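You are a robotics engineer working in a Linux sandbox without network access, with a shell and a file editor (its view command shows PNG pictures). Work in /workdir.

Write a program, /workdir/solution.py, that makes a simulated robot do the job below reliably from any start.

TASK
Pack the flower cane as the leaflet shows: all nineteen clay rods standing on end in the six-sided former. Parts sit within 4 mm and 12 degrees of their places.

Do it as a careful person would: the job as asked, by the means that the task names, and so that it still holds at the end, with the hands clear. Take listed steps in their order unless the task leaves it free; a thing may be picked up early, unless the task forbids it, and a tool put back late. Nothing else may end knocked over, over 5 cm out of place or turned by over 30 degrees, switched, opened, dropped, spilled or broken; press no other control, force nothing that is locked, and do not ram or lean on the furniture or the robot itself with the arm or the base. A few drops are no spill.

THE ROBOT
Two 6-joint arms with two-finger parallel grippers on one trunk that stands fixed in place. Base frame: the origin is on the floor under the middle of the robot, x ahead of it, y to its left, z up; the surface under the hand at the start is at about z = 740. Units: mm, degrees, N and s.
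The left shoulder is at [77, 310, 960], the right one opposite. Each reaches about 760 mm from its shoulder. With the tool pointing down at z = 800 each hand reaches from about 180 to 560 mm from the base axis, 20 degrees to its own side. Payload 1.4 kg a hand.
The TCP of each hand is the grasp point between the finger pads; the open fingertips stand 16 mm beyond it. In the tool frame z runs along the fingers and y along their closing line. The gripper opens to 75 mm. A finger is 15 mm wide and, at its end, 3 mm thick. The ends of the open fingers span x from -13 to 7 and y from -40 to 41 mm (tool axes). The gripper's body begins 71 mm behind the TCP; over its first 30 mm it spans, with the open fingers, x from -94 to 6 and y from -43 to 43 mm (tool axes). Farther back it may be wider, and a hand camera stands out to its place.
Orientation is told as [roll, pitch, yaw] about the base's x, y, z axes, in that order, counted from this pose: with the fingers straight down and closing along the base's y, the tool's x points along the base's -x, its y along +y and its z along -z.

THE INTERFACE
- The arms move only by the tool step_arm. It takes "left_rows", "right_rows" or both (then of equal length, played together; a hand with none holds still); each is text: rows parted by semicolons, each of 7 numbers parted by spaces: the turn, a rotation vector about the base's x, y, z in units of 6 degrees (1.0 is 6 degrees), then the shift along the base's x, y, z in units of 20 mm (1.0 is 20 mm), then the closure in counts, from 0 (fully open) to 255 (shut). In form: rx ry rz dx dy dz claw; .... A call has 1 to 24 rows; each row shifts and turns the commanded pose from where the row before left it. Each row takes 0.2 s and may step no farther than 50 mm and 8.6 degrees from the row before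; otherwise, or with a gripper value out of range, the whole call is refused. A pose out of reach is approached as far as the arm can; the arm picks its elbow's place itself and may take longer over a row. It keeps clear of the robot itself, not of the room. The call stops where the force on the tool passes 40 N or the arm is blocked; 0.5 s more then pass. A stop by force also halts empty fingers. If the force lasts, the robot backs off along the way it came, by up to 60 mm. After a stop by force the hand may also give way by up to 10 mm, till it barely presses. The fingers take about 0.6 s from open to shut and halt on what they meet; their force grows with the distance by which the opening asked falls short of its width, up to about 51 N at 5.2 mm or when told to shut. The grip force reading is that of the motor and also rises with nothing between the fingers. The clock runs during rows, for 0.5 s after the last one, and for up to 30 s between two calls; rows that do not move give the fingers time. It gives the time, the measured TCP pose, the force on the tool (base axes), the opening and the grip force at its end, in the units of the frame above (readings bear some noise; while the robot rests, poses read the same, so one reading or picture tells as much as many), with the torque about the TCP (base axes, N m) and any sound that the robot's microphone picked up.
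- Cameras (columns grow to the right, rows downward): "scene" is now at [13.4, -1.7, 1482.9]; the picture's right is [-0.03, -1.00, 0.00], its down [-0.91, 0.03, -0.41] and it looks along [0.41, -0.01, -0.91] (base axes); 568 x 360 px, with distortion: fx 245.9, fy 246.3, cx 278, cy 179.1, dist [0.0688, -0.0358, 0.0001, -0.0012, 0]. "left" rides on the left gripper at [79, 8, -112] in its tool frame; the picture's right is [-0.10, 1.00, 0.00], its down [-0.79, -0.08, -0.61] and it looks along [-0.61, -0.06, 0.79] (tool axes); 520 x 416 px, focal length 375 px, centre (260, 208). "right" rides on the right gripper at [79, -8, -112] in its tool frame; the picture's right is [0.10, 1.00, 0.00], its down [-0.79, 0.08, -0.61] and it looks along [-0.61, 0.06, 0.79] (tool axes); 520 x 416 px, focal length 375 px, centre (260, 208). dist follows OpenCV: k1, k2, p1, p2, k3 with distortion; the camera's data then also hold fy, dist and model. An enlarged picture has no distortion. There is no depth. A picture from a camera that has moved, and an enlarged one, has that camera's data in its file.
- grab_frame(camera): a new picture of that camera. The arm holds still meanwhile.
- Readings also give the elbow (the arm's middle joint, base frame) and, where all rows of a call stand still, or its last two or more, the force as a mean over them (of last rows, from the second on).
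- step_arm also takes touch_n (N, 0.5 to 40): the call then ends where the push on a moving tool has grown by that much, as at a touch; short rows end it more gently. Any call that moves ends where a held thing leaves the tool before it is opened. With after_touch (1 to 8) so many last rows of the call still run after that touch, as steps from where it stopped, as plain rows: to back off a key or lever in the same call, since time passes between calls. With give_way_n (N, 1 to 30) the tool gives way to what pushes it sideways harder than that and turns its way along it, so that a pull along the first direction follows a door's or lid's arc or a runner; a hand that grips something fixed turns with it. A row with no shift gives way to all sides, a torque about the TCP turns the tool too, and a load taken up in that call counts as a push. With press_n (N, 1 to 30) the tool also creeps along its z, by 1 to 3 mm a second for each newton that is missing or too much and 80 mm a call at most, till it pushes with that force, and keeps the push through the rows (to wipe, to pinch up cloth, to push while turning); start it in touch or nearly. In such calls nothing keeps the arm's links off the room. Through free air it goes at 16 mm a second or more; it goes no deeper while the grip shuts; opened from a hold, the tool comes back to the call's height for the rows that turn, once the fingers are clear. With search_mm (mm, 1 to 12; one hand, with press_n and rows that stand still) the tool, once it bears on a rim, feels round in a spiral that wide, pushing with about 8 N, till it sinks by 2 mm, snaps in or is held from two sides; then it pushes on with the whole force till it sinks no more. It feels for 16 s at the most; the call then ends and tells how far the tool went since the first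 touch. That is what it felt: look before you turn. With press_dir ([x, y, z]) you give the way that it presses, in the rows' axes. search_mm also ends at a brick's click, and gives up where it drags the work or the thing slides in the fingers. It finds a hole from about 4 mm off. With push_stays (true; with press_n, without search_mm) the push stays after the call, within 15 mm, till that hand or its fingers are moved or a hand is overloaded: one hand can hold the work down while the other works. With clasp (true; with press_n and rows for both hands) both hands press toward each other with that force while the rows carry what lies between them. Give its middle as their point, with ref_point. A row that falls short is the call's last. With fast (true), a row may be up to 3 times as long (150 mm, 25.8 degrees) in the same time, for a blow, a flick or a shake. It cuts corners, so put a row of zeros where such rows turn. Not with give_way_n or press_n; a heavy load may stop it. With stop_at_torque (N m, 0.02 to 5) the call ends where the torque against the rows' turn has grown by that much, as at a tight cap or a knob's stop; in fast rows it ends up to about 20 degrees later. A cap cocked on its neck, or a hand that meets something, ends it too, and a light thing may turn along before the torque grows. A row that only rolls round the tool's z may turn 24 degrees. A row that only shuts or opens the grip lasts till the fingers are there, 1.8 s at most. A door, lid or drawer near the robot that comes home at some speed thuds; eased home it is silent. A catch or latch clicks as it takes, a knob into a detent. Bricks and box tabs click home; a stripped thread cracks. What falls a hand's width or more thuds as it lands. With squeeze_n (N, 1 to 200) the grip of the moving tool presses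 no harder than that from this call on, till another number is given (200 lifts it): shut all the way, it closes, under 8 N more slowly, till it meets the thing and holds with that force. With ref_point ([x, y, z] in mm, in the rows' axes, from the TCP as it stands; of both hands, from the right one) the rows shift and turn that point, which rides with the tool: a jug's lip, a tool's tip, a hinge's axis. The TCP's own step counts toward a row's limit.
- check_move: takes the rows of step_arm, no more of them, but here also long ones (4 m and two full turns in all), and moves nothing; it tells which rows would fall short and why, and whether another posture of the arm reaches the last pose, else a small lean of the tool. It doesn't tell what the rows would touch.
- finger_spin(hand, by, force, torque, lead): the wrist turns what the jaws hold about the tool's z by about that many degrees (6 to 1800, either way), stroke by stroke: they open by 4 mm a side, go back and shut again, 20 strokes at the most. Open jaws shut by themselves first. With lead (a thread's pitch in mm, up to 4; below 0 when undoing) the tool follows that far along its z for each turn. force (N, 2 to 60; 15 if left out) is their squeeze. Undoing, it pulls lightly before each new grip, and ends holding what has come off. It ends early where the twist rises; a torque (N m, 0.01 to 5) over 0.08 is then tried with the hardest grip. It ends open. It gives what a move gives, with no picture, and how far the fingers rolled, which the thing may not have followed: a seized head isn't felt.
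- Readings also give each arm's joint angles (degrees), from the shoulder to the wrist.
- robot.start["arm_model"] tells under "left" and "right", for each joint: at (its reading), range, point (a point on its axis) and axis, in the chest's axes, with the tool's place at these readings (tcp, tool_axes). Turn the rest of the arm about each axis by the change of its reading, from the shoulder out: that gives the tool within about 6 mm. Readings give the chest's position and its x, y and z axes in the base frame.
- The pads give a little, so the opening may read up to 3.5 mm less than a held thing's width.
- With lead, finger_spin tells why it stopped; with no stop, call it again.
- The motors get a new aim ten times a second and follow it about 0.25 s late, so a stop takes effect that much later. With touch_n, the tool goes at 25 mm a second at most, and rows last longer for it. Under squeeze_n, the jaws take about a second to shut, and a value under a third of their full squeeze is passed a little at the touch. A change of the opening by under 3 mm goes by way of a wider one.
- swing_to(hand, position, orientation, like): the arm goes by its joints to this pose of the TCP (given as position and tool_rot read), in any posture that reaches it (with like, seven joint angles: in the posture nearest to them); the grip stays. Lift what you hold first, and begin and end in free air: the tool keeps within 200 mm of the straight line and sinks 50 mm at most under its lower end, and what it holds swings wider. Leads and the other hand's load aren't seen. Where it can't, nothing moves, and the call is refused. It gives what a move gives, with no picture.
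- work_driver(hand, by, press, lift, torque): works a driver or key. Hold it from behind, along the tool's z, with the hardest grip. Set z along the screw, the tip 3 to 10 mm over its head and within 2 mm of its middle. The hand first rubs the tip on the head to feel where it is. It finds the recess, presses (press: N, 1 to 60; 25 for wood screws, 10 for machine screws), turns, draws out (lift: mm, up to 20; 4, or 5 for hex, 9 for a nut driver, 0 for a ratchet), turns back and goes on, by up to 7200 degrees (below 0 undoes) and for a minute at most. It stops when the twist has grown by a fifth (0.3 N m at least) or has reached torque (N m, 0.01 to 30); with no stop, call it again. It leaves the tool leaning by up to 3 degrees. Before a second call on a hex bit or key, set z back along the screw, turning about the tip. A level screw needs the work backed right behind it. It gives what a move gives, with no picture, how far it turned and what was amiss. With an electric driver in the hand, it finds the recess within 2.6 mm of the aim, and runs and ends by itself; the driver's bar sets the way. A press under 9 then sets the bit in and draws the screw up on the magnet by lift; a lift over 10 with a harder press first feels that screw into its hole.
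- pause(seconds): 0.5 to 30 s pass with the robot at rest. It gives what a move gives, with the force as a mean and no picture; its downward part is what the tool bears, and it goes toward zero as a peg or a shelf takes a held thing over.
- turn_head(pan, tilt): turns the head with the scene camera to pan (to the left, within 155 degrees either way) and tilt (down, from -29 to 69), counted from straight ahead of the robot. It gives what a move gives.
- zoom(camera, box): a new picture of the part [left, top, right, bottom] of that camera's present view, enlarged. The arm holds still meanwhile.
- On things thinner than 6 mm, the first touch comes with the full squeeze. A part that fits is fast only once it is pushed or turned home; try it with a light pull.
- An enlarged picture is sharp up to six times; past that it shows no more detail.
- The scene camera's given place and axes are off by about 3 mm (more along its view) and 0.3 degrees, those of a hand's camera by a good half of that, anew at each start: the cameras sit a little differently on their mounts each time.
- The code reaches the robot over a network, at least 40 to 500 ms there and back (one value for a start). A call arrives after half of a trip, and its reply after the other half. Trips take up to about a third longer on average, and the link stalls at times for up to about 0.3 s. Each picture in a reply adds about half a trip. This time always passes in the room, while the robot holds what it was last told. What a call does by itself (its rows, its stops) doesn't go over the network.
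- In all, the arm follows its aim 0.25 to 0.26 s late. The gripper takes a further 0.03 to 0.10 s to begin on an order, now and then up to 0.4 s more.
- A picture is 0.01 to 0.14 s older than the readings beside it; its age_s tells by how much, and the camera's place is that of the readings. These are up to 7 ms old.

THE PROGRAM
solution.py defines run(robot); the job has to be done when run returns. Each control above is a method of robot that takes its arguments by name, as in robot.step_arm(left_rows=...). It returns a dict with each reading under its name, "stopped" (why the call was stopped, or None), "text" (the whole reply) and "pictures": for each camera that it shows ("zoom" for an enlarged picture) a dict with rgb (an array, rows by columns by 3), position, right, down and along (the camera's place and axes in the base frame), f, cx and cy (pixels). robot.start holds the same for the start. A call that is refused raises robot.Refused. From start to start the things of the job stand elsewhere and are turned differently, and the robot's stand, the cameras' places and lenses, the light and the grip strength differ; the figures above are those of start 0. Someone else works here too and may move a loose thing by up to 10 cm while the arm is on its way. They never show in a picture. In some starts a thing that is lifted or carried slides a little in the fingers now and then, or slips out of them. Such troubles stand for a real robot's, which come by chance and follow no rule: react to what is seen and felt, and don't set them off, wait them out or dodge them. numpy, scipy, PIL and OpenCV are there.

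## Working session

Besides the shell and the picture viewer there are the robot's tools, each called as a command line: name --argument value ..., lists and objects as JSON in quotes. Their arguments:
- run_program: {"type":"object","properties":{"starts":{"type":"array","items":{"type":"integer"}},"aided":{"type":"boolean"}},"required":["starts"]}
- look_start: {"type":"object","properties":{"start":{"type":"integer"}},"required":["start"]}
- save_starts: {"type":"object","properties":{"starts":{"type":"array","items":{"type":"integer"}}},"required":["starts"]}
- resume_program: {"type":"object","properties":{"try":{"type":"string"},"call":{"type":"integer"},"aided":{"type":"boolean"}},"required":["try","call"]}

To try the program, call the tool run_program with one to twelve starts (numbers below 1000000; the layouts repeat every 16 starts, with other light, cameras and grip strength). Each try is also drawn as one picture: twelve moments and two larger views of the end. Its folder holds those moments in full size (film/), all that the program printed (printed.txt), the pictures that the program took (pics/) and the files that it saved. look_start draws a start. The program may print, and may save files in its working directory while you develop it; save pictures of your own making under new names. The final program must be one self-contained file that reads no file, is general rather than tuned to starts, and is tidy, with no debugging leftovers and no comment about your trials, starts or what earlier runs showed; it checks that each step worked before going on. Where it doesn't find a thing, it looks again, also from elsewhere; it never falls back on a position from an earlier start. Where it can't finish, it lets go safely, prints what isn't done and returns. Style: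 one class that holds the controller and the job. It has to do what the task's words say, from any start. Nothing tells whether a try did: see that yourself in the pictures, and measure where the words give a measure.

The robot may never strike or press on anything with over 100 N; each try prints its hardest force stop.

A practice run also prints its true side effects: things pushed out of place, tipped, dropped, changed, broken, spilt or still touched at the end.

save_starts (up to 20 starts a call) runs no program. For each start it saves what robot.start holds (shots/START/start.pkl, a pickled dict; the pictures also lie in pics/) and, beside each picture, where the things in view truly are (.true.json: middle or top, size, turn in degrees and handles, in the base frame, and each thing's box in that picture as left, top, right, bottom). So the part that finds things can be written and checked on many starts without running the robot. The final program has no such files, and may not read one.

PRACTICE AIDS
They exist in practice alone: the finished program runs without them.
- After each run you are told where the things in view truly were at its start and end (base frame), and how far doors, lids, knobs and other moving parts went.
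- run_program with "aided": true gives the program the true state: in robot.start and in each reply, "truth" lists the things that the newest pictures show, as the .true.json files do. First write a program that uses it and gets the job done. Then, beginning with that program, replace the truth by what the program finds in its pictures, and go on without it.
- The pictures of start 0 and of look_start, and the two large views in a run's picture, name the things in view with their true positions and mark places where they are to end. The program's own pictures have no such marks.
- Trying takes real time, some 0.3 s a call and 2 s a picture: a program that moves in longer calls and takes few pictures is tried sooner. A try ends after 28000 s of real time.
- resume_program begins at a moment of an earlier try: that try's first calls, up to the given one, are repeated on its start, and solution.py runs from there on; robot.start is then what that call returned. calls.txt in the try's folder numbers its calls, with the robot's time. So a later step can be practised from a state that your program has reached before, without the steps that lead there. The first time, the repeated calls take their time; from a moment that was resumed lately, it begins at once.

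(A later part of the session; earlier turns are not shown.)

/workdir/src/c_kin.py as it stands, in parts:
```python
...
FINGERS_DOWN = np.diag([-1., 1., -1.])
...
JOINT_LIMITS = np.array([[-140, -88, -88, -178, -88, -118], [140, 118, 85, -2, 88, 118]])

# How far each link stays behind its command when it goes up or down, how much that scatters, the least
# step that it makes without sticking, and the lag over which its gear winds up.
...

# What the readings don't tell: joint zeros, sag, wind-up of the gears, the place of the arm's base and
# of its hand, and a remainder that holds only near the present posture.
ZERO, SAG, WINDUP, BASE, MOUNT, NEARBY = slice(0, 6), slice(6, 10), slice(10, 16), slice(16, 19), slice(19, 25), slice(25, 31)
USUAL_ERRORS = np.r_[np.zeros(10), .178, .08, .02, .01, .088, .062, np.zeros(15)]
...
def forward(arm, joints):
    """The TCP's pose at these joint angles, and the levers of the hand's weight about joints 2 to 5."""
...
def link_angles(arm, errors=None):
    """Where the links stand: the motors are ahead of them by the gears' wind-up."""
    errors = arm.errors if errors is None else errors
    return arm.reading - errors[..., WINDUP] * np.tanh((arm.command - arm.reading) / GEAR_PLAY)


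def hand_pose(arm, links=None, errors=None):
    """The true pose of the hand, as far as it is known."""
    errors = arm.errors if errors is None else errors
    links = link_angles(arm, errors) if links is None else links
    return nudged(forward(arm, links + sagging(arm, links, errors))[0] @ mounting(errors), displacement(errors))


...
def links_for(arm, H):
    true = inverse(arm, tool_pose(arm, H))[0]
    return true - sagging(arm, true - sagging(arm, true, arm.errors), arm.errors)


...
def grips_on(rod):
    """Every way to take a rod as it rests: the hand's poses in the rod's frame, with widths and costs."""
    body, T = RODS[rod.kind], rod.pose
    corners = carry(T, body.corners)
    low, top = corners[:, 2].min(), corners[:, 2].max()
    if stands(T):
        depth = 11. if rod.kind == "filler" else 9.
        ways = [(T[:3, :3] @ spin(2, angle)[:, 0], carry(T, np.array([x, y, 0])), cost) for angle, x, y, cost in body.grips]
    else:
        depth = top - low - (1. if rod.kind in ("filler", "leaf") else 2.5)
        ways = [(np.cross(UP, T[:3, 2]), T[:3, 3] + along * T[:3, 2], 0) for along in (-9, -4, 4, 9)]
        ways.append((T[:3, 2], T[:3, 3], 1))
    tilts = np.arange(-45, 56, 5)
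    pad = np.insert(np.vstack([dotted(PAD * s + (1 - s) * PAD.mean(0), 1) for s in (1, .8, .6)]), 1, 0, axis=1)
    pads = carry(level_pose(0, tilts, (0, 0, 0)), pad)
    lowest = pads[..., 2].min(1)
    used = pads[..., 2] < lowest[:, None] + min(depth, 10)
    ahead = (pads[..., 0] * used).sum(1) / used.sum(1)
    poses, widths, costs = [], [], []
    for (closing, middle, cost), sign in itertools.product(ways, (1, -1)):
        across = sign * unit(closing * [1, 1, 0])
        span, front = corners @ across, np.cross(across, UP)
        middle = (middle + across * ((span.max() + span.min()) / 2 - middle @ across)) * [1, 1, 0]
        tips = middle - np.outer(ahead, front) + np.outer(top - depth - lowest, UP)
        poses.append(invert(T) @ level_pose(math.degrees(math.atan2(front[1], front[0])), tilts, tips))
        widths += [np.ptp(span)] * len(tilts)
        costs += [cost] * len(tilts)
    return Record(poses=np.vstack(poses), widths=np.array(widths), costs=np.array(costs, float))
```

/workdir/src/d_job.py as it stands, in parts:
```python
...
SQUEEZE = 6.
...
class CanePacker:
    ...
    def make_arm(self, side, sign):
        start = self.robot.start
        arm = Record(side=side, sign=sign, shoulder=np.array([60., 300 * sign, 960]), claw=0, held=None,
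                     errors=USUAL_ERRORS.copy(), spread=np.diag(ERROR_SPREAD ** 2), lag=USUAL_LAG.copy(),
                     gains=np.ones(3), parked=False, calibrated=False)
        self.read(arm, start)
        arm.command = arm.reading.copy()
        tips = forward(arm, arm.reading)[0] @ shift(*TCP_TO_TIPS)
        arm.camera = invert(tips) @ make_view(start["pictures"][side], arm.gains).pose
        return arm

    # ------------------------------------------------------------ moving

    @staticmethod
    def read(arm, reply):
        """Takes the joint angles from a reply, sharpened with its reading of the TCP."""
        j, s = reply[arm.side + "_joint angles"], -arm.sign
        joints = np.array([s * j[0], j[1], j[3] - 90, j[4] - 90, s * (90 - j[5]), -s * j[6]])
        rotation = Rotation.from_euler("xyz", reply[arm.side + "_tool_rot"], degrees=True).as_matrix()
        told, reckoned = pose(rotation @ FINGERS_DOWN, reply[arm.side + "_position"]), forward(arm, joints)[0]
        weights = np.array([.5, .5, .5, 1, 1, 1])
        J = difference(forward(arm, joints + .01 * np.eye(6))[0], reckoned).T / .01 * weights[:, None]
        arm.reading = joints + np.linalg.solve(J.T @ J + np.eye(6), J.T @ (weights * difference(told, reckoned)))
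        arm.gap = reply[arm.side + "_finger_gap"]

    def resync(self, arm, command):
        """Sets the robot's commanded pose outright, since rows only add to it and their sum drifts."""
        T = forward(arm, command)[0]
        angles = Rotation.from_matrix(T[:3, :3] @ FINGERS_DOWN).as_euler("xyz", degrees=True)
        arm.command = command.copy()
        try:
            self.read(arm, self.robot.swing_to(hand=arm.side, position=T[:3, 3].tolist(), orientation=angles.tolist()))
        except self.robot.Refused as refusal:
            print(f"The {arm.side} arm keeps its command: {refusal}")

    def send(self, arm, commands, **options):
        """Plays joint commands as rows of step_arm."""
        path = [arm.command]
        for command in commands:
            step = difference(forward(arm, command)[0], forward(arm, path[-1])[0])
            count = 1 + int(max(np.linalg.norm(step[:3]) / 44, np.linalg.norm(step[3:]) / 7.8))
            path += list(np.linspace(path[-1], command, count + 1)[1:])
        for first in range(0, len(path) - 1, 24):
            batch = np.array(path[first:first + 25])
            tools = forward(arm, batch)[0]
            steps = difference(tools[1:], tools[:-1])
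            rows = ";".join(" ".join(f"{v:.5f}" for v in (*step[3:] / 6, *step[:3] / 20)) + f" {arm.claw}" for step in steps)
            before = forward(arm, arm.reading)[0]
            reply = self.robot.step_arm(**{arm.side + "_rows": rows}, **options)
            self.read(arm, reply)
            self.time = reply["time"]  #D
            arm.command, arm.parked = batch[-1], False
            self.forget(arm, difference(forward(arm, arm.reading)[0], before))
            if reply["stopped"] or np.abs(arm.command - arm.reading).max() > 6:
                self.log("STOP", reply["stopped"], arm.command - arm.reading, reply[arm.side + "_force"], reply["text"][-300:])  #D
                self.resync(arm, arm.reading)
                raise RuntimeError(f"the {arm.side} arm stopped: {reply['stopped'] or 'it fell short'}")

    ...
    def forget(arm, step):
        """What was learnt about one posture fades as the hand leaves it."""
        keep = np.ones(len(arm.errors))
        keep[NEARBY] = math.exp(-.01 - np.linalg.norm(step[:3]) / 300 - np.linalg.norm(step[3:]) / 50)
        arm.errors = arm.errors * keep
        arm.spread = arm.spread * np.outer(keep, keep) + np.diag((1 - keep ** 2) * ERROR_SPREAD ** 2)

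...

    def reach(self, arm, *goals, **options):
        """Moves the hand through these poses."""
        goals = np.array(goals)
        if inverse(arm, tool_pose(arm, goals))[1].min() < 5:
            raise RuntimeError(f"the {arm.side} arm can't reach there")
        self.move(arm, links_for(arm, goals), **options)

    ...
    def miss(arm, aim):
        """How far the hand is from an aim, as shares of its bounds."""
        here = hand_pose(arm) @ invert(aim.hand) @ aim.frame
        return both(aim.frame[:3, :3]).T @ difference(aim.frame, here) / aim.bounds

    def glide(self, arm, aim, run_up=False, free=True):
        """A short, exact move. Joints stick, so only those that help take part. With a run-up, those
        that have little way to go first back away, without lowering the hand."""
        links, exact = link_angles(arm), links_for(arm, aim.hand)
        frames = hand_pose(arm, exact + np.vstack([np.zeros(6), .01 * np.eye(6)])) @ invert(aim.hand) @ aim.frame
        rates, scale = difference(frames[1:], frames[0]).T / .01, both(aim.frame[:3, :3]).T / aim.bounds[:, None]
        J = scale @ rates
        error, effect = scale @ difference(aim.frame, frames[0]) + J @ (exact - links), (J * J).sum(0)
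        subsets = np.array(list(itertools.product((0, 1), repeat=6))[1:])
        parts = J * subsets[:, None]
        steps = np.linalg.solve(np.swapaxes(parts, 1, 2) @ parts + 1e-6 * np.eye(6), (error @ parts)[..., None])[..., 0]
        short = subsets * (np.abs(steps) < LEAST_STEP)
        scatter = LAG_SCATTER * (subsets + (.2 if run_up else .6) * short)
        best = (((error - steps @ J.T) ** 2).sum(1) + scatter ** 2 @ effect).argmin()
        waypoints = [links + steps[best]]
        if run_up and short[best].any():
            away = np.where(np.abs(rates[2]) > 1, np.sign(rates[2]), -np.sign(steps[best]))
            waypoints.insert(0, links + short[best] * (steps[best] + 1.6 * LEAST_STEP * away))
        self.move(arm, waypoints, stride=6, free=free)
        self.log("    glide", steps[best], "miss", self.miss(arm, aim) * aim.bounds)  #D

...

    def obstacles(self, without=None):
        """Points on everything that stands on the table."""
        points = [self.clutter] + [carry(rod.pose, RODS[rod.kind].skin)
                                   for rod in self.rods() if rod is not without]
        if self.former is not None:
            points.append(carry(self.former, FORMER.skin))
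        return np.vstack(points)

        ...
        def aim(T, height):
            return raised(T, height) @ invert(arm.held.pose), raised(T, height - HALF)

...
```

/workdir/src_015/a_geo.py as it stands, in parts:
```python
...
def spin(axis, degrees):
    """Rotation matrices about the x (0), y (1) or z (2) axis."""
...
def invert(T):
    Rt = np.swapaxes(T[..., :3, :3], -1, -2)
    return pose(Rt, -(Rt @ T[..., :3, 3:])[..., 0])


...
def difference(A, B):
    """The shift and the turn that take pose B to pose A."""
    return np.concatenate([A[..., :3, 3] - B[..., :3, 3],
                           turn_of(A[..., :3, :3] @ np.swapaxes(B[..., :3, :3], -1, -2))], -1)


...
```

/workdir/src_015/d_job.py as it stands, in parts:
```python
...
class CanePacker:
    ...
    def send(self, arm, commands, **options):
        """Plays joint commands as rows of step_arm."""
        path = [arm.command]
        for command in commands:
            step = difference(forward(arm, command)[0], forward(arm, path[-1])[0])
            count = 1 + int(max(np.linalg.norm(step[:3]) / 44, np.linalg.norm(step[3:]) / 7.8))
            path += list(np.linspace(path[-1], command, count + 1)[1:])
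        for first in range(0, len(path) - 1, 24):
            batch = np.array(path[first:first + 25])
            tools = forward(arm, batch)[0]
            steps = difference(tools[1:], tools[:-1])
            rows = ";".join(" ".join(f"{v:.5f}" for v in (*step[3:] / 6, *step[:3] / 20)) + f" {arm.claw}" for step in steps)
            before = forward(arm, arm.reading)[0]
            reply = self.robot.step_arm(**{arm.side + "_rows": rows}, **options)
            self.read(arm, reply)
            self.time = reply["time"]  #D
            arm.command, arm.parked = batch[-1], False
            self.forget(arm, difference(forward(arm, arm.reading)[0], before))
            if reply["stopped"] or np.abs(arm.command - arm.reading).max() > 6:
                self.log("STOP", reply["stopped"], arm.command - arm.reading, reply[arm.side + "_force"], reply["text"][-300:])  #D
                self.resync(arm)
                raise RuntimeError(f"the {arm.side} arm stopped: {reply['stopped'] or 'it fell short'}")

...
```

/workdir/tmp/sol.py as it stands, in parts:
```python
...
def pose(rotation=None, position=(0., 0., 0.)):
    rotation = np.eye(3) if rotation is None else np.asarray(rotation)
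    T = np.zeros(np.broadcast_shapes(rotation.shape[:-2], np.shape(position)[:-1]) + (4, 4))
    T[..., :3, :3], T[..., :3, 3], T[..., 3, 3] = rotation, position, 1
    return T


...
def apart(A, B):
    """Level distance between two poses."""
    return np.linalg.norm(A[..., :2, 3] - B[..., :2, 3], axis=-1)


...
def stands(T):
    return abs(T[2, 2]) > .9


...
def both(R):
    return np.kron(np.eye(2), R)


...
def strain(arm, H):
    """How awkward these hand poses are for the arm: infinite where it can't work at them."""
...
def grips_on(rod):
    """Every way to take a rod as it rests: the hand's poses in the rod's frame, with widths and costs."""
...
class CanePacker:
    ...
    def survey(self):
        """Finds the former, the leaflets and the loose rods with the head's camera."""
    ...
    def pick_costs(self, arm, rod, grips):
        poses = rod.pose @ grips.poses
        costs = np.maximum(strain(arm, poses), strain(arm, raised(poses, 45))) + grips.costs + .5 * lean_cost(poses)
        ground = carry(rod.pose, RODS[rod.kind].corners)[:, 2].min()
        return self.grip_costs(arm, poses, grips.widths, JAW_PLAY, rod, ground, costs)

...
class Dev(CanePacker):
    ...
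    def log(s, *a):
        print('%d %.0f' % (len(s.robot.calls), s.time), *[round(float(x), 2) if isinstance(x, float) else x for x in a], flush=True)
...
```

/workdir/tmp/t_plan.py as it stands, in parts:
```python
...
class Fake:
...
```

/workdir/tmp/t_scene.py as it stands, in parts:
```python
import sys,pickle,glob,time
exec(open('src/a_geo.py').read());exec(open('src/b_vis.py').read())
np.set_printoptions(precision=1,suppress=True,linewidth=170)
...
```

View /workdir/tmp/m.png

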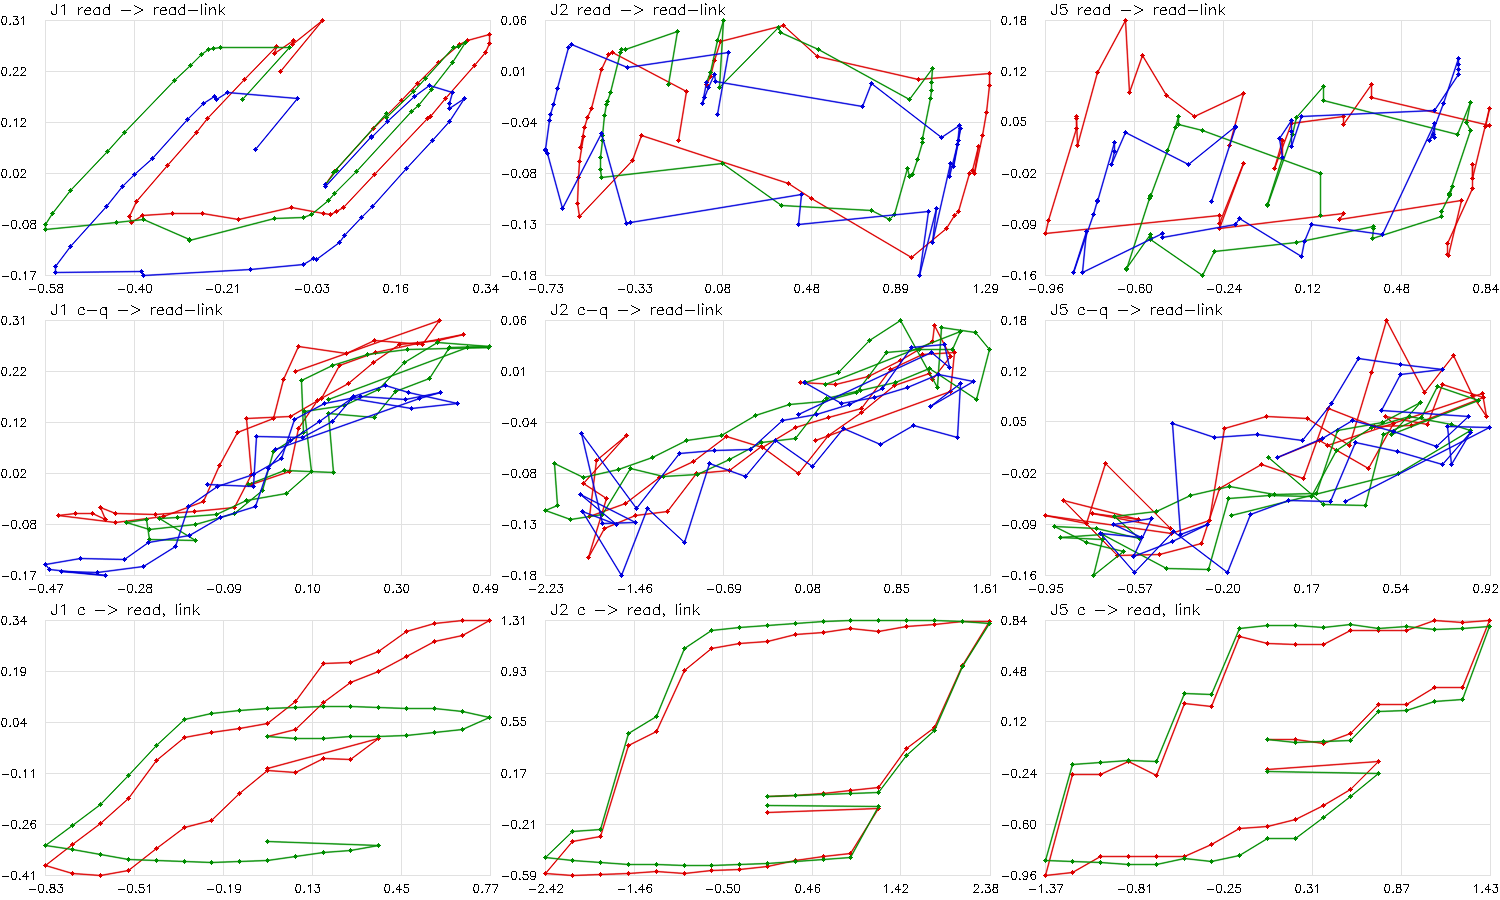

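```bash
cd /workdir && cp -r src src_mid && python - <<'E'
import re
def sub(path, old, new, count=1):
    s=open(path).read()
    assert s.count(old)>=1, old
    open(path,'w').write(s.replace(old,new,count))
def between(path, a, b, new):
    s=open(path).read(); i=s.index(a); j=s.index(b,i)
    open(path,'w').write(s[:i]+new+s[j:])
K='src/c_kin.py'; J='src/d_job.py'; G='src/a_geo.py'
between(K,'# How far each link stays','# What the readings','''# How far each link stays behind its command when it goes up or down, the least step that it makes without
# sticking, and the lag over which its gear winds up.
USUAL_LAG = np.array([[.54, 1.27, .76, .62, .74, .6], [-.56, -1.68, -1., -.67, -.8, -.61]])
LEAST_STEP = np.array([.3, .8, .9, 1., .7, .7])
GEAR_PLAY = np.array([.2, 1.3, .5, .5, .42, .42])
IN_PLANE = np.array([0, 1, 1, 1, 0, 0])

''')
sub(K,"errors[..., WINDUP] * np.tanh((arm.command - arm.reading) / GEAR_PLAY)\n","""errors[..., WINDUP] * arm.wound


def loading(arm, links):
    \"\"\"How the joints' friction compares with the usual: the second joint's grows with the arm's reach.\"\"\"
    return np.r_[1, .1 + .93 * forward(arm, links)[1][0], np.ones(4)]
""")
sub(K,'depth = 11. if rod.kind == "filler" else 9.','depth = 11. if rod.kind == "filler" else 8.')
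sub(J,"gains=np.ones(3), parked=False","wound=np.zeros(6), gains=np.ones(3), parked=False")
between(J,'    def resync(','    @staticmethod\n    def forget','''    def follow(self, arm, reply, commands):
        """Notes where the arm has got to. A link that wasn't driven stays, while its motor moves in the gear's play."""
        before, lead = arm.reading, commands - link_angles(arm)
        low, high = .8 * arm.lag[::-1] * loading(arm, before)
        self.read(arm, reply)
        arm.command = commands[-1]
        arm.wound = np.where(((lead > low) & (lead < high)).all(0),
                             np.clip(arm.wound + (arm.reading - before) / USUAL_ERRORS[WINDUP], -1, 1),
                             np.tanh((arm.command - arm.reading) / GEAR_PLAY))
        self.forget(arm, difference(forward(arm, arm.reading)[0], forward(arm, before)[0]))
        self.time = reply["time"]  #D

    def resync(self, arm):
        """Sets the commanded pose outright to where the arm rests, since rows only add to it and their sum drifts."""
        command = link_angles(arm) + arm.lag.mean(0)
        T = forward(arm, command)[0]
        angles = Rotation.from_matrix(T[:3, :3] @ FINGERS_DOWN).as_euler("xyz", degrees=True)
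        try:
            reply = self.robot.swing_to(hand=arm.side, position=T[:3, 3].tolist(), orientation=angles.tolist())
            self.follow(arm, reply, command[None])
        except self.robot.Refused as refusal:
            print(f"The {arm.side} arm keeps its command: {refusal}")

    def send(self, arm, commands, **options):
        """Plays joint commands as rows of step_arm."""
        path = [arm.command]
        for command in commands:
            step = difference(forward(arm, command)[0], forward(arm, path[-1])[0])
            count = 1 + int(max(np.linalg.norm(step[:3]) / 44, np.linalg.norm(step[3:]) / 7.8))
            path += list(np.linspace(path[-1], command, count + 1)[1:])
        for first in range(0, len(path) - 1, 24):
            batch = np.array(path[first:first + 25])
            tools = forward(arm, batch)[0]
            steps = difference(tools[1:], tools[:-1])
            rows = ";".join(" ".join(f"{v:.5f}" for v in (*step[3:] / 6, *step[:3] / 20)) + f" {arm.claw}" for step in steps)
            reply = self.robot.step_arm(**{arm.side + "_rows": rows}, **options)
            self.follow(arm, reply, batch[1:])
            arm.parked = False
            if reply["stopped"] or np.abs(arm.command - arm.reading).max() > 6:
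                self.log("STOP", reply["stopped"], arm.command - arm.reading, reply[arm.side + "_force"], reply["text"][-300:])  #D
                arm.command = arm.reading.copy()
                self.resync(arm)
                raise RuntimeError(f"the {arm.side} arm stopped: {reply['stopped'] or 'it fell short'}")

''')
between(J,'    @staticmethod\n    def route','    def reach(','''    @staticmethod
    def route(arm, waypoints, stride):
        """Link angles, one set a row, from where the arm is through the waypoints."""
        path = [link_angles(arm)]
        for goal in waypoints:
            tools = forward(arm, np.linspace(path[-1], goal, 9))[0]
            steps = difference(tools[1:], tools[:-1])
            size = max(np.linalg.norm(steps[:, :3], axis=1).max() / stride, np.linalg.norm(steps[:, 3:], axis=1).max() / 6.5)
            path += list(np.linspace(path[-1], goal, math.ceil(8 * size) + 2)[1:])
        return np.array(path)

    def move(self, arm, waypoints, stride=34., free=True):
        """Goes through link angles. Each joint is commanded ahead of its goal by its lag, which is learnt
        anew where the arm is free of contact. At the end the lead is eased, so that nothing creeps on."""
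        path = self.route(arm, waypoints, stride)
        path = np.vstack([path[:-1], path[-2] + np.outer((.45, .8, 1), path[-1] - path[-2])])
        load = loading(arm, path[-1])
        lag = arm.lag * load
        way, run, leads = np.zeros(6), np.zeros(6), []
        for step in np.diff(path, axis=0):
            run = np.where(step * run < -1e-6, step, run + step)
            way = np.where(np.abs(step) > 1e-3, np.sign(step), way)
            leads.append(np.select([way > 0, way < 0], lag, lag.mean(0)))
        last = path[-1] + leads[-1]
        eased = last - np.r_[0, np.full(5, .6)] * (leads[-1] - lag.mean(0))
        commands = np.vstack([path[0] + .85 * leads[0], path[1:] + leads, last, last, last, eased])
        self.send(arm, np.clip(commands, JOINT_LIMITS[0] + .3, JOINT_LIMITS[1] - .3))
        self.moves.append((arm.side, run, way, lag, last - link_angles(arm), path[-1] - link_angles(arm), free, path[-1], stride))  #D
        if free:
            arm.lag += .15 * (path[-1] - link_angles(arm)) / load * [run > LEAST_STEP, run < -LEAST_STEP]
            arm.lag = USUAL_LAG * np.clip(arm.lag / USUAL_LAG, .1, 2.4)

''')
between(J,'    def glide(','    def obstacles','''    def glide(self, arm, aim, free=True):
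        """A short, exact move by the joints that work in the arm's plane, by the others, or by all. Joints stick
        on short steps, so the hand first rocks a little about the aim's frame to give them a run-up."""
        links, exact = link_angles(arm), links_for(arm, aim.hand)
        frames = hand_pose(arm, exact + np.vstack([np.zeros(6), .01 * np.eye(6)])) @ invert(aim.hand) @ aim.frame
        rates, scale = difference(frames[1:], frames[0]).T / .01, both(aim.frame[:3, :3]).T / aim.bounds[:, None]
        error = scale @ (difference(aim.frame, frames[0]) + rates @ (exact - links))
        plane, choices = both(spin(2, links[0])), []
        for group in (IN_PLANE, 1 - IN_PLANE, np.ones(6)):
            step = np.linalg.lstsq(scale @ rates * group, error, rcond=None)[0]
            scatter = scale @ plane * np.array([.75, .55, .9, .15, .15, .15]) * group[[1, 0, 1, 0, 1, 0]]
            choices.append((((error - scale @ rates @ step) ** 2).sum() + (scatter ** 2).sum(), group, step))
        _, group, step = min(choices, key=lambda c: c[0])
        rocks = np.array(list(itertools.product((0, -1.4, 1.4), (0, -.5, .5, -1, 1), (0, -1.2, 1.2))))
        backs = np.linalg.solve(rates, plane[:, 3:] @ rocks.T).T * group
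        short = np.maximum(1.4 - np.abs(step - backs) / LEAST_STEP, 0) * group
        back = backs[(short @ [1, 1, 1.5, 1, 1, .3] + .15 * np.linalg.norm(rocks, axis=1)).argmin()]
        self.move(arm, [links + back] * 2 * int(back.any()) + [links + step], stride=6, free=free)
        self.log("    glide", step, back, "miss", self.miss(arm, aim) * aim.bounds)  #D

    def settle(self, arm, aim, tries, free=True):
        """Corrects the hand's pose until it is within the aim's bounds."""
        for _ in range(tries):
            if np.abs(self.miss(arm, aim)).max() > 1:
                self.glide(arm, aim, free)

    def jaws(self, arm, gap):
        """Opens the fingers to this gap, or shuts them gently at 0, with the arm at ease."""
        self.send(arm, [link_angles(arm) + (arm.lag * loading(arm, arm.reading)).mean(0)])
        arm.claw = int(np.clip(round(255 * (1 - gap / 75)), 0, 255))
        self.send(arm, np.tile(arm.command, (3, 1)), squeeze_n=SQUEEZE)

''')
sub(J,"self.resync(arm, arm.reading)","self.resync(arm)")
E
grep -n "resync\|RELEASE_PLAY" src/*.py
```

```text
src/d_job.py:6:JAW_PLAY, RELEASE_PLAY = 15., 7.
src/d_job.py:67:    def resync(self, arm):
src/d_job.py:96:                self.resync(arm)
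src/d_job.py:483:        costs = np.array([self.grip_costs(arm, raised(poses, drop), grips.widths, RELEASE_PLAY, None, FLOOR_Z, costs)
src/d_job.py:675:        slot.rod = self.let_go(arm, RELEASE_PLAY)
src/d_job.py:719:            self.resync(arm)
```

```bash
cd /workdir && cat > tmp/ed.py <<'E'
def sub(path, old, new, count=1):
    s=open(path).read()
    assert s.count(old)>=1, old
    open(path,'w').write(s.replace(old,new,count))
def between(path, a, b, new):
    s=open(path).read(); i=s.index(a); j=s.index(b,i) if b else len(s)
    open(path,'w').write(s[:i]+new+s[j:])
K='src/c_kin.py'; J='src/d_job.py'; G='src/a_geo.py'; V='src/b_vis.py'
E
cat > tmp/t_ly.py <<'E'
import sys,glob,os
os.system('python build.py 19 tmp/sol.py');exec(open('tmp/sol.py').read())
exec(open('tmp/t_plan.py').read().split('\n',2)[2].split('for f in sorted')[0])
for f in sorted(glob.glob('runs/01[01]*/log.pkl')):
    if f[14:17] not in sys.argv[1:]: continue
    st,log=pickle.load(open(f,'rb'));j=Dev(Fake(st,log));j.log=lambda *a:0
    for a in j.arms:a.parked=True
    j.survey()
    for rod in j.loose:
        if stands(rod.pose): continue
        print(f[14:17],rod.kind,rod.pose[:3,3],'axis',np.degrees(np.arctan2(rod.pose[1,2],rod.pose[0,2])).round(),'near',sorted(round(apart(rod.pose,r.pose)) for r in j.loose)[1:5])
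        g=grips_on(rod)
        for arm in j.arms:
            c=j.pick_costs(arm,rod,g).reshape(10,-1)
            if np.isfinite(c).any():
                s=strain(arm,rod.pose@g.poses).reshape(10,-1)
                for r in (0,1,6,7,8,9): print(' ',arm.side,r,' '.join('%2.0f'%v if np.isfinite(v) else (' x' if np.isfinite(w) else ' .') for v,w in zip(c[r],s[r])))
E
python tmp/t_ly.py 101 103 110 124 136 161 171
```

```text
101 leaf [ 260.49 -535.43  746.15] axis 24.0 near [119, 169, 172, 214]
  right 0  x  x  x  x  x  1  1  1  1  1  1  1  1  1  1  1  2  2  x  x  x
  right 1  x  x  2  2  2  1  1  1  1  1  1  1  1  2  3  .  .  .  .  .  .
  right 6  x  x  x  x  x  1  1  1  1  1  1  1  1  1  1  1  2  2  x  x  x
  right 7  x  x  2  2  2  1  1  1  1  1  1  1  2  3  .  .  .  .  .  .  .
  right 8  .  .  6  3  2  2  2  2  2  2  2  2  2  2  2  2  2  2  x  x  x
  right 9  .  .  .  .  .  .  .  .  .  .  .  .  .  .  .  .  .  .  .  .  .
103 petal [512.38 259.89 749.66] axis 12.0 near [73, 105, 115, 145]
  left 0  .  .  .  .  .  .  .  .  3  1  0  0  0  0  0  0  x  x  x  x  x
  left 1  .  .  .  .  .  .  .  .  .  .  .  .  .  .  .  .  .  .  .  .  .
  left 6  .  .  .  .  .  .  .  .  .  3  1  0  0  0  0  0  x  x  x  x  x
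  left 7  .  .  .  .  .  .  .  .  .  .  .  .  .  .  .  .  .  .  .  .  .
  left 8  .  .  .  x  6  4  2  2  1  1  1  1  1  1  1  2  2  2  x  x  x
  left 9  x  x  x  x  x  x  1  1  1  1  1  1  2  2  4  .  .  .  .  .  .
110 centre [659.82 487.26 749.66] axis 72.0 near [140, 176, 188, 198]
  left 0  .  .  .  .  .  .  .  .  .  .  .  .  .  .  .  .  .  .  .  .  .
  left 1  .  .  .  .  .  .  .  .  .  .  .  .  .  .  .  .  .  .  .  .  .
  left 6  .  .  .  .  .  .  .  .  .  .  .  .  .  .  .  .  .  .  .  .  .
  left 7  .  .  .  .  .  .  .  .  .  .  .  .  .  .  .  .  .  .  .  .  .
  left 8  .  .  .  .  .  .  .  .  .  .  .  .  .  .  .  .  .  .  6  x  x
  left 9  .  .  .  .  .  .  .  .  .  .  .  .  .  .  .  .  .  .  .  .  .
124 leaf [ 359.2  -427.77  746.15] axis 144.0 near [72, 114, 141, 161]
  right 0  .  .  .  .  .  .  .  .  .  .  .  .  .  .  .  .  .  .  .  .  .
  right 1  .  .  .  x  x  x  x  1  1  1  1  1  1  1  1  1  1  1  2  x  x
  right 6  .  .  .  .  .  .  .  .  .  .  .  .  .  .  .  .  .  .  .  .  .
  right 7  .  .  x  x  x  x  1  1  1  1  1  1  1  1  1  1  1  1  3  x  x
  right 8  x  x  x  x  x  x  3  2  2  2  2  2  2  2  2  2  3  3  4  x  x
  right 9  x  x  3  3  3  2  2  2  2  2  2  2  2  2  3  5  .  .  .  .  .
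136 leaf [ 376.72 -282.85  746.15] axis 144.0 near [91, 142, 153, 190]
  right 0  .  .  .  .  .  .  .  .  .  .  .  .  .  .  .  .  .  .  .  .  .
  right 1  .  x  3  2  1  1  1  1  1  1  1  1  1  1  1  1  1  2  2  x  x
  right 6  .  .  .  .  .  .  .  .  .  .  .  .  .  .  .  .  .  .  .  .  .
  right 7  x  x  2  2  1  1  1  1  1  1  1  1  1  1  1  1  1  2  2  x  x
  right 8  x  x  x  x  2  2  2  2  2  2  2  2  2  2  2  2  2  3  3  x  x
  right 9  x  x  4  4  4  5  .  .  .  .  .  .  .  .  .  .  .  .  .  .  .
161 leaf [ 383.8  -463.9   746.15] axis -84.0 near [108, 147, 165, 196]
  right 0  x  x  2  2  1  1  1  1  1  1  1  1  1  1  1  1  1  2  x  x  x
  right 1  x  x  x  x  x  2  2  2  3  .  .  .  .  .  .  .  .  .  .  .  .
  right 6  .  x  3  2  1  1  1  1  1  1  1  1  1  1  1  1  1  2  x  x  x
  right 7  x  x  x  x  x  3  3  .  .  .  .  .  .  .  .  .  .  .  .  .  .
  right 8  .  .  .  .  .  .  .  .  .  .  .  .  .  .  .  .  .  .  .  .  .
  right 9  .  .  .  x  3  2  2  2  2  2  2  2  2  2  2  2  2  3  x  x  x
171 centre [482.29 233.94 749.66] axis 168.0 near [96, 139, 146, 156]
  left 0  .  .  .  .  .  .  .  .  .  .  .  .  .  .  .  .  .  .  .  .  .
  left 1  .  .  .  .  .  .  .  x  2  0  0  0  0  0  0  0  2  x  x  x  x
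  left 6  .  .  .  .  .  .  .  .  .  .  .  .  .  .  .  .  .  .  .  .  .
  left 7  .  .  .  .  .  .  x  2  0  0  0  0  0  0  0  0  1  1  2  x  x
  left 8  x  x  3  2  2  2  1  1  1  1  1  1  1  1  1  2  x  x  x  x  x
  left 9  x  x  x  x  2  2  1  1  1  1  1  1  1  1  1  2  2  3  4  .  .
```

```bash
cd /workdir && python - <<'E'
import pickle
from types import SimpleNamespace
st,calls,mv,sn=pickle.load(open('runs/015_start162/log.pkl','rb'))
c=[c for c in calls if c[0]=='zoom'][-2]
for t in c[2]['truth'][:6]: print(t)
print([ (c[0],list(c[2].get('pictures',{}))) for c in calls[30:40]])
st,calls,mv,sn=pickle.load(open('runs/015_start164/log.pkl','rb'))
for i,c in enumerate(calls):
    if c[2].get('stopped'): print(i,c[2]['stopped'],c[2]['text'][-400:])
E
grep -n -E "STOP|TROUBLE|plan |held " runs/015_start164/printed.txt | grep -v still | cut -c1-140 | tail -32
```

```text
{'name': 'petal rod', 'centre': [465.0, -79.0, 765.0], 'size': [19.0, 22.0, 34.0], 'yaw': 90.0, 'tilt': 0, 'foot_top_z': [748.0, 782.0]}
{'name': 'petal rod', 'centre': [484.0, -90.0, 781.0], 'size': [19.0, 22.0, 34.0], 'yaw': 30.0, 'tilt': 5, 'foot_top_z': [763.0, 799.0]}
{'name': 'petal rod', 'centre': [410.0, 179.0, 763.0], 'size': [19.0, 22.0, 34.0], 'yaw': -126.0, 'tilt': 0, 'foot_top_z': [746.0, 780.0]}
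{'name': 'petal rod', 'centre': [447.0, -89.0, 765.0], 'size': [19.0, 22.0, 34.0], 'yaw': 150.0, 'tilt': 0, 'foot_top_z': [748.0, 782.0]}
{'name': 'petal rod', 'centre': [482.0, -110.0, 804.0], 'size': [19.0, 22.0, 34.0], 'yaw': -30.0, 'tilt': 1, 'foot_top_z': [787.0, 821.0]}
{'name': 'petal rod', 'centre': [478.0, 147.0, 763.0], 'size': [19.0, 22.0, 34.0], 'yaw': -118.0, 'tilt': 0, 'foot_top_z': [746.0, 780.0]}
[('grab_frame', ['right']), ('step_arm', []), ('grab_frame', ['right']), ('step_arm', []), ('grab_frame', ['right']), ('step_arm', []), ('step_arm', []), ('step_arm', []), ('step_arm', []), ('zoom', ['zoom'])]
182 stopped in row 10 (left hand): the held thing left the tool; the commanded pose is now the measured one : 0.1
right_joint angles: [-58.2, 5.4, 0.0, 93.8, 83.1, 87.0, -17.9]
right_elbow: [84.0, -337.9, 1222.9]
left joints allow a turn about the tool's z of: [120.0, -110.0]
chest position: [0.1, -0.0, 960.2]
chest axes: [[1.0, 0.0, 0.0], [0.0, 1.0, 0.0], [0.0, 0.0, 1.0]]
head pan, tilt: [-0.1, 57.0]
stopped in row 10 (left hand): the held thing left the tool; the commanded pose is now the measured one
27:34 75 plan filler -30 right [ 445.66 -256.93  761.75] cost 2.7 width 14.4 True tilt 35
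31:39 84   held 1 1.0 97 [-0.92 -0.01 -0.67  0.06 -0.11 -0.07] gap 14.2
50:59 119 plan filler 30 left [ 339.42 -199.04  763.  ] cost 3.1 width 14.4 True tilt 35
55:64 138 plan filler 30 left [ 337.44 -200.09  764.86] cost 2.6 width 14.5 True tilt 35
59:73 155   held 1 1.0 95 [-1.64 -0.1  -0.72  0.46 -0.47 -0.22] gap 14.2
81:97 195 plan filler 150 right [ 475.91 -212.13  763.  ] cost 2.1 width 14.4 True tilt 25
86:101 210 plan filler 150 right [ 475.22 -213.03  762.71] cost 2.1 width 14.4 True tilt 25
90:109 225   held 1 1.0 93 [-0.34  0.27 -0.2  -0.94  1.2   0.47] gap 14.2
109:128 258 plan filler -90 right [ 366.54 -255.16  763.  ] cost 1.3 width 14.4 True tilt 25
113:130 264 plan filler -90 right [ 365.61 -256.26  762.68] cost 1.5 width 14.4 True tilt 25
117:136 276   held 1 1.0 90 [-1.85 -0.14 -1.09  0.58 -0.09 -0.27] gap 14.2
136:155 308 plan filler 90 right [ 367.69 -141.65  763.  ] cost 5.8 width 14.4 False tilt -0
140:157 314 plan filler 90 right [ 366.84 -142.01  763.56] cost 6.0 width 14.4 False tilt -0
144:162 324   held 1 0.95 74 [ 0.19 -0.03 -0.48  0.21  0.21  0.22] gap 14.2
149:169 340 plan filler 90 left [328.74 -79.84 757.  ] cost 1.6 width 14.4 True tilt 25
154:174 356 plan filler 90 left [327.94 -80.41 757.54] cost 1.3 width 14.4 True tilt 25
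158:182 372   held 1 1.0 88 [-0.97 -0.08 -0.55  0.6  -0.56 -0.13] gap 14.2
161:183 374 STOP stopped in row 10 (left hand): the held thing left the tool; the commanded pose is now the measured one [ 14.25  11.67 -16.
166:stopped in row 10 (left hand): the held thing left the tool; the commanded pose is now the measured one
167:184 374 TROUBLE the left arm stopped: stopped in row 10 (left hand): the held thing left the tool; the commanded pose is now the measure
170:196 387 plan filler 90 right [ 448.46 -143.66  763.  ] cost 6.5 width 14.4 False tilt 5
174:198 401 plan filler 90 right [ 446.86 -144.16  763.01] cost 6.4 width 14.4 False tilt 5
178:207 418   held 1 1.0 81 [-0.96  0.05  0.13 -0.17 -0.83  0.2 ] gap 14.2
183:214 434 plan filler 90 left [369.25 -38.44 757.  ] cost 1.6 width 14.4 True tilt 25
188:219 450 plan filler 90 left [369.23 -39.67 757.24] cost 1.2 width 14.4 True tilt 25
192:227 465   held 1 1.0 92 [-2.28 -0.02  0.16 -0.01 -0.51 -0.12] gap 14.2
196:230 470   held 1 0.78 76 [ 2.28  0.1   3.91 -0.11  0.21  0.64] gap 13.9
212:246 496 TROUBLE no filler rod can be taken
215:258 509 TROUBLE no filler rod can be taken
217:266 509 TROUBLE no filler rod can be taken
219:274 509 TROUBLE no filler rod can be taken
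221:282 509 TROUBLE no filler rod can be taken
```

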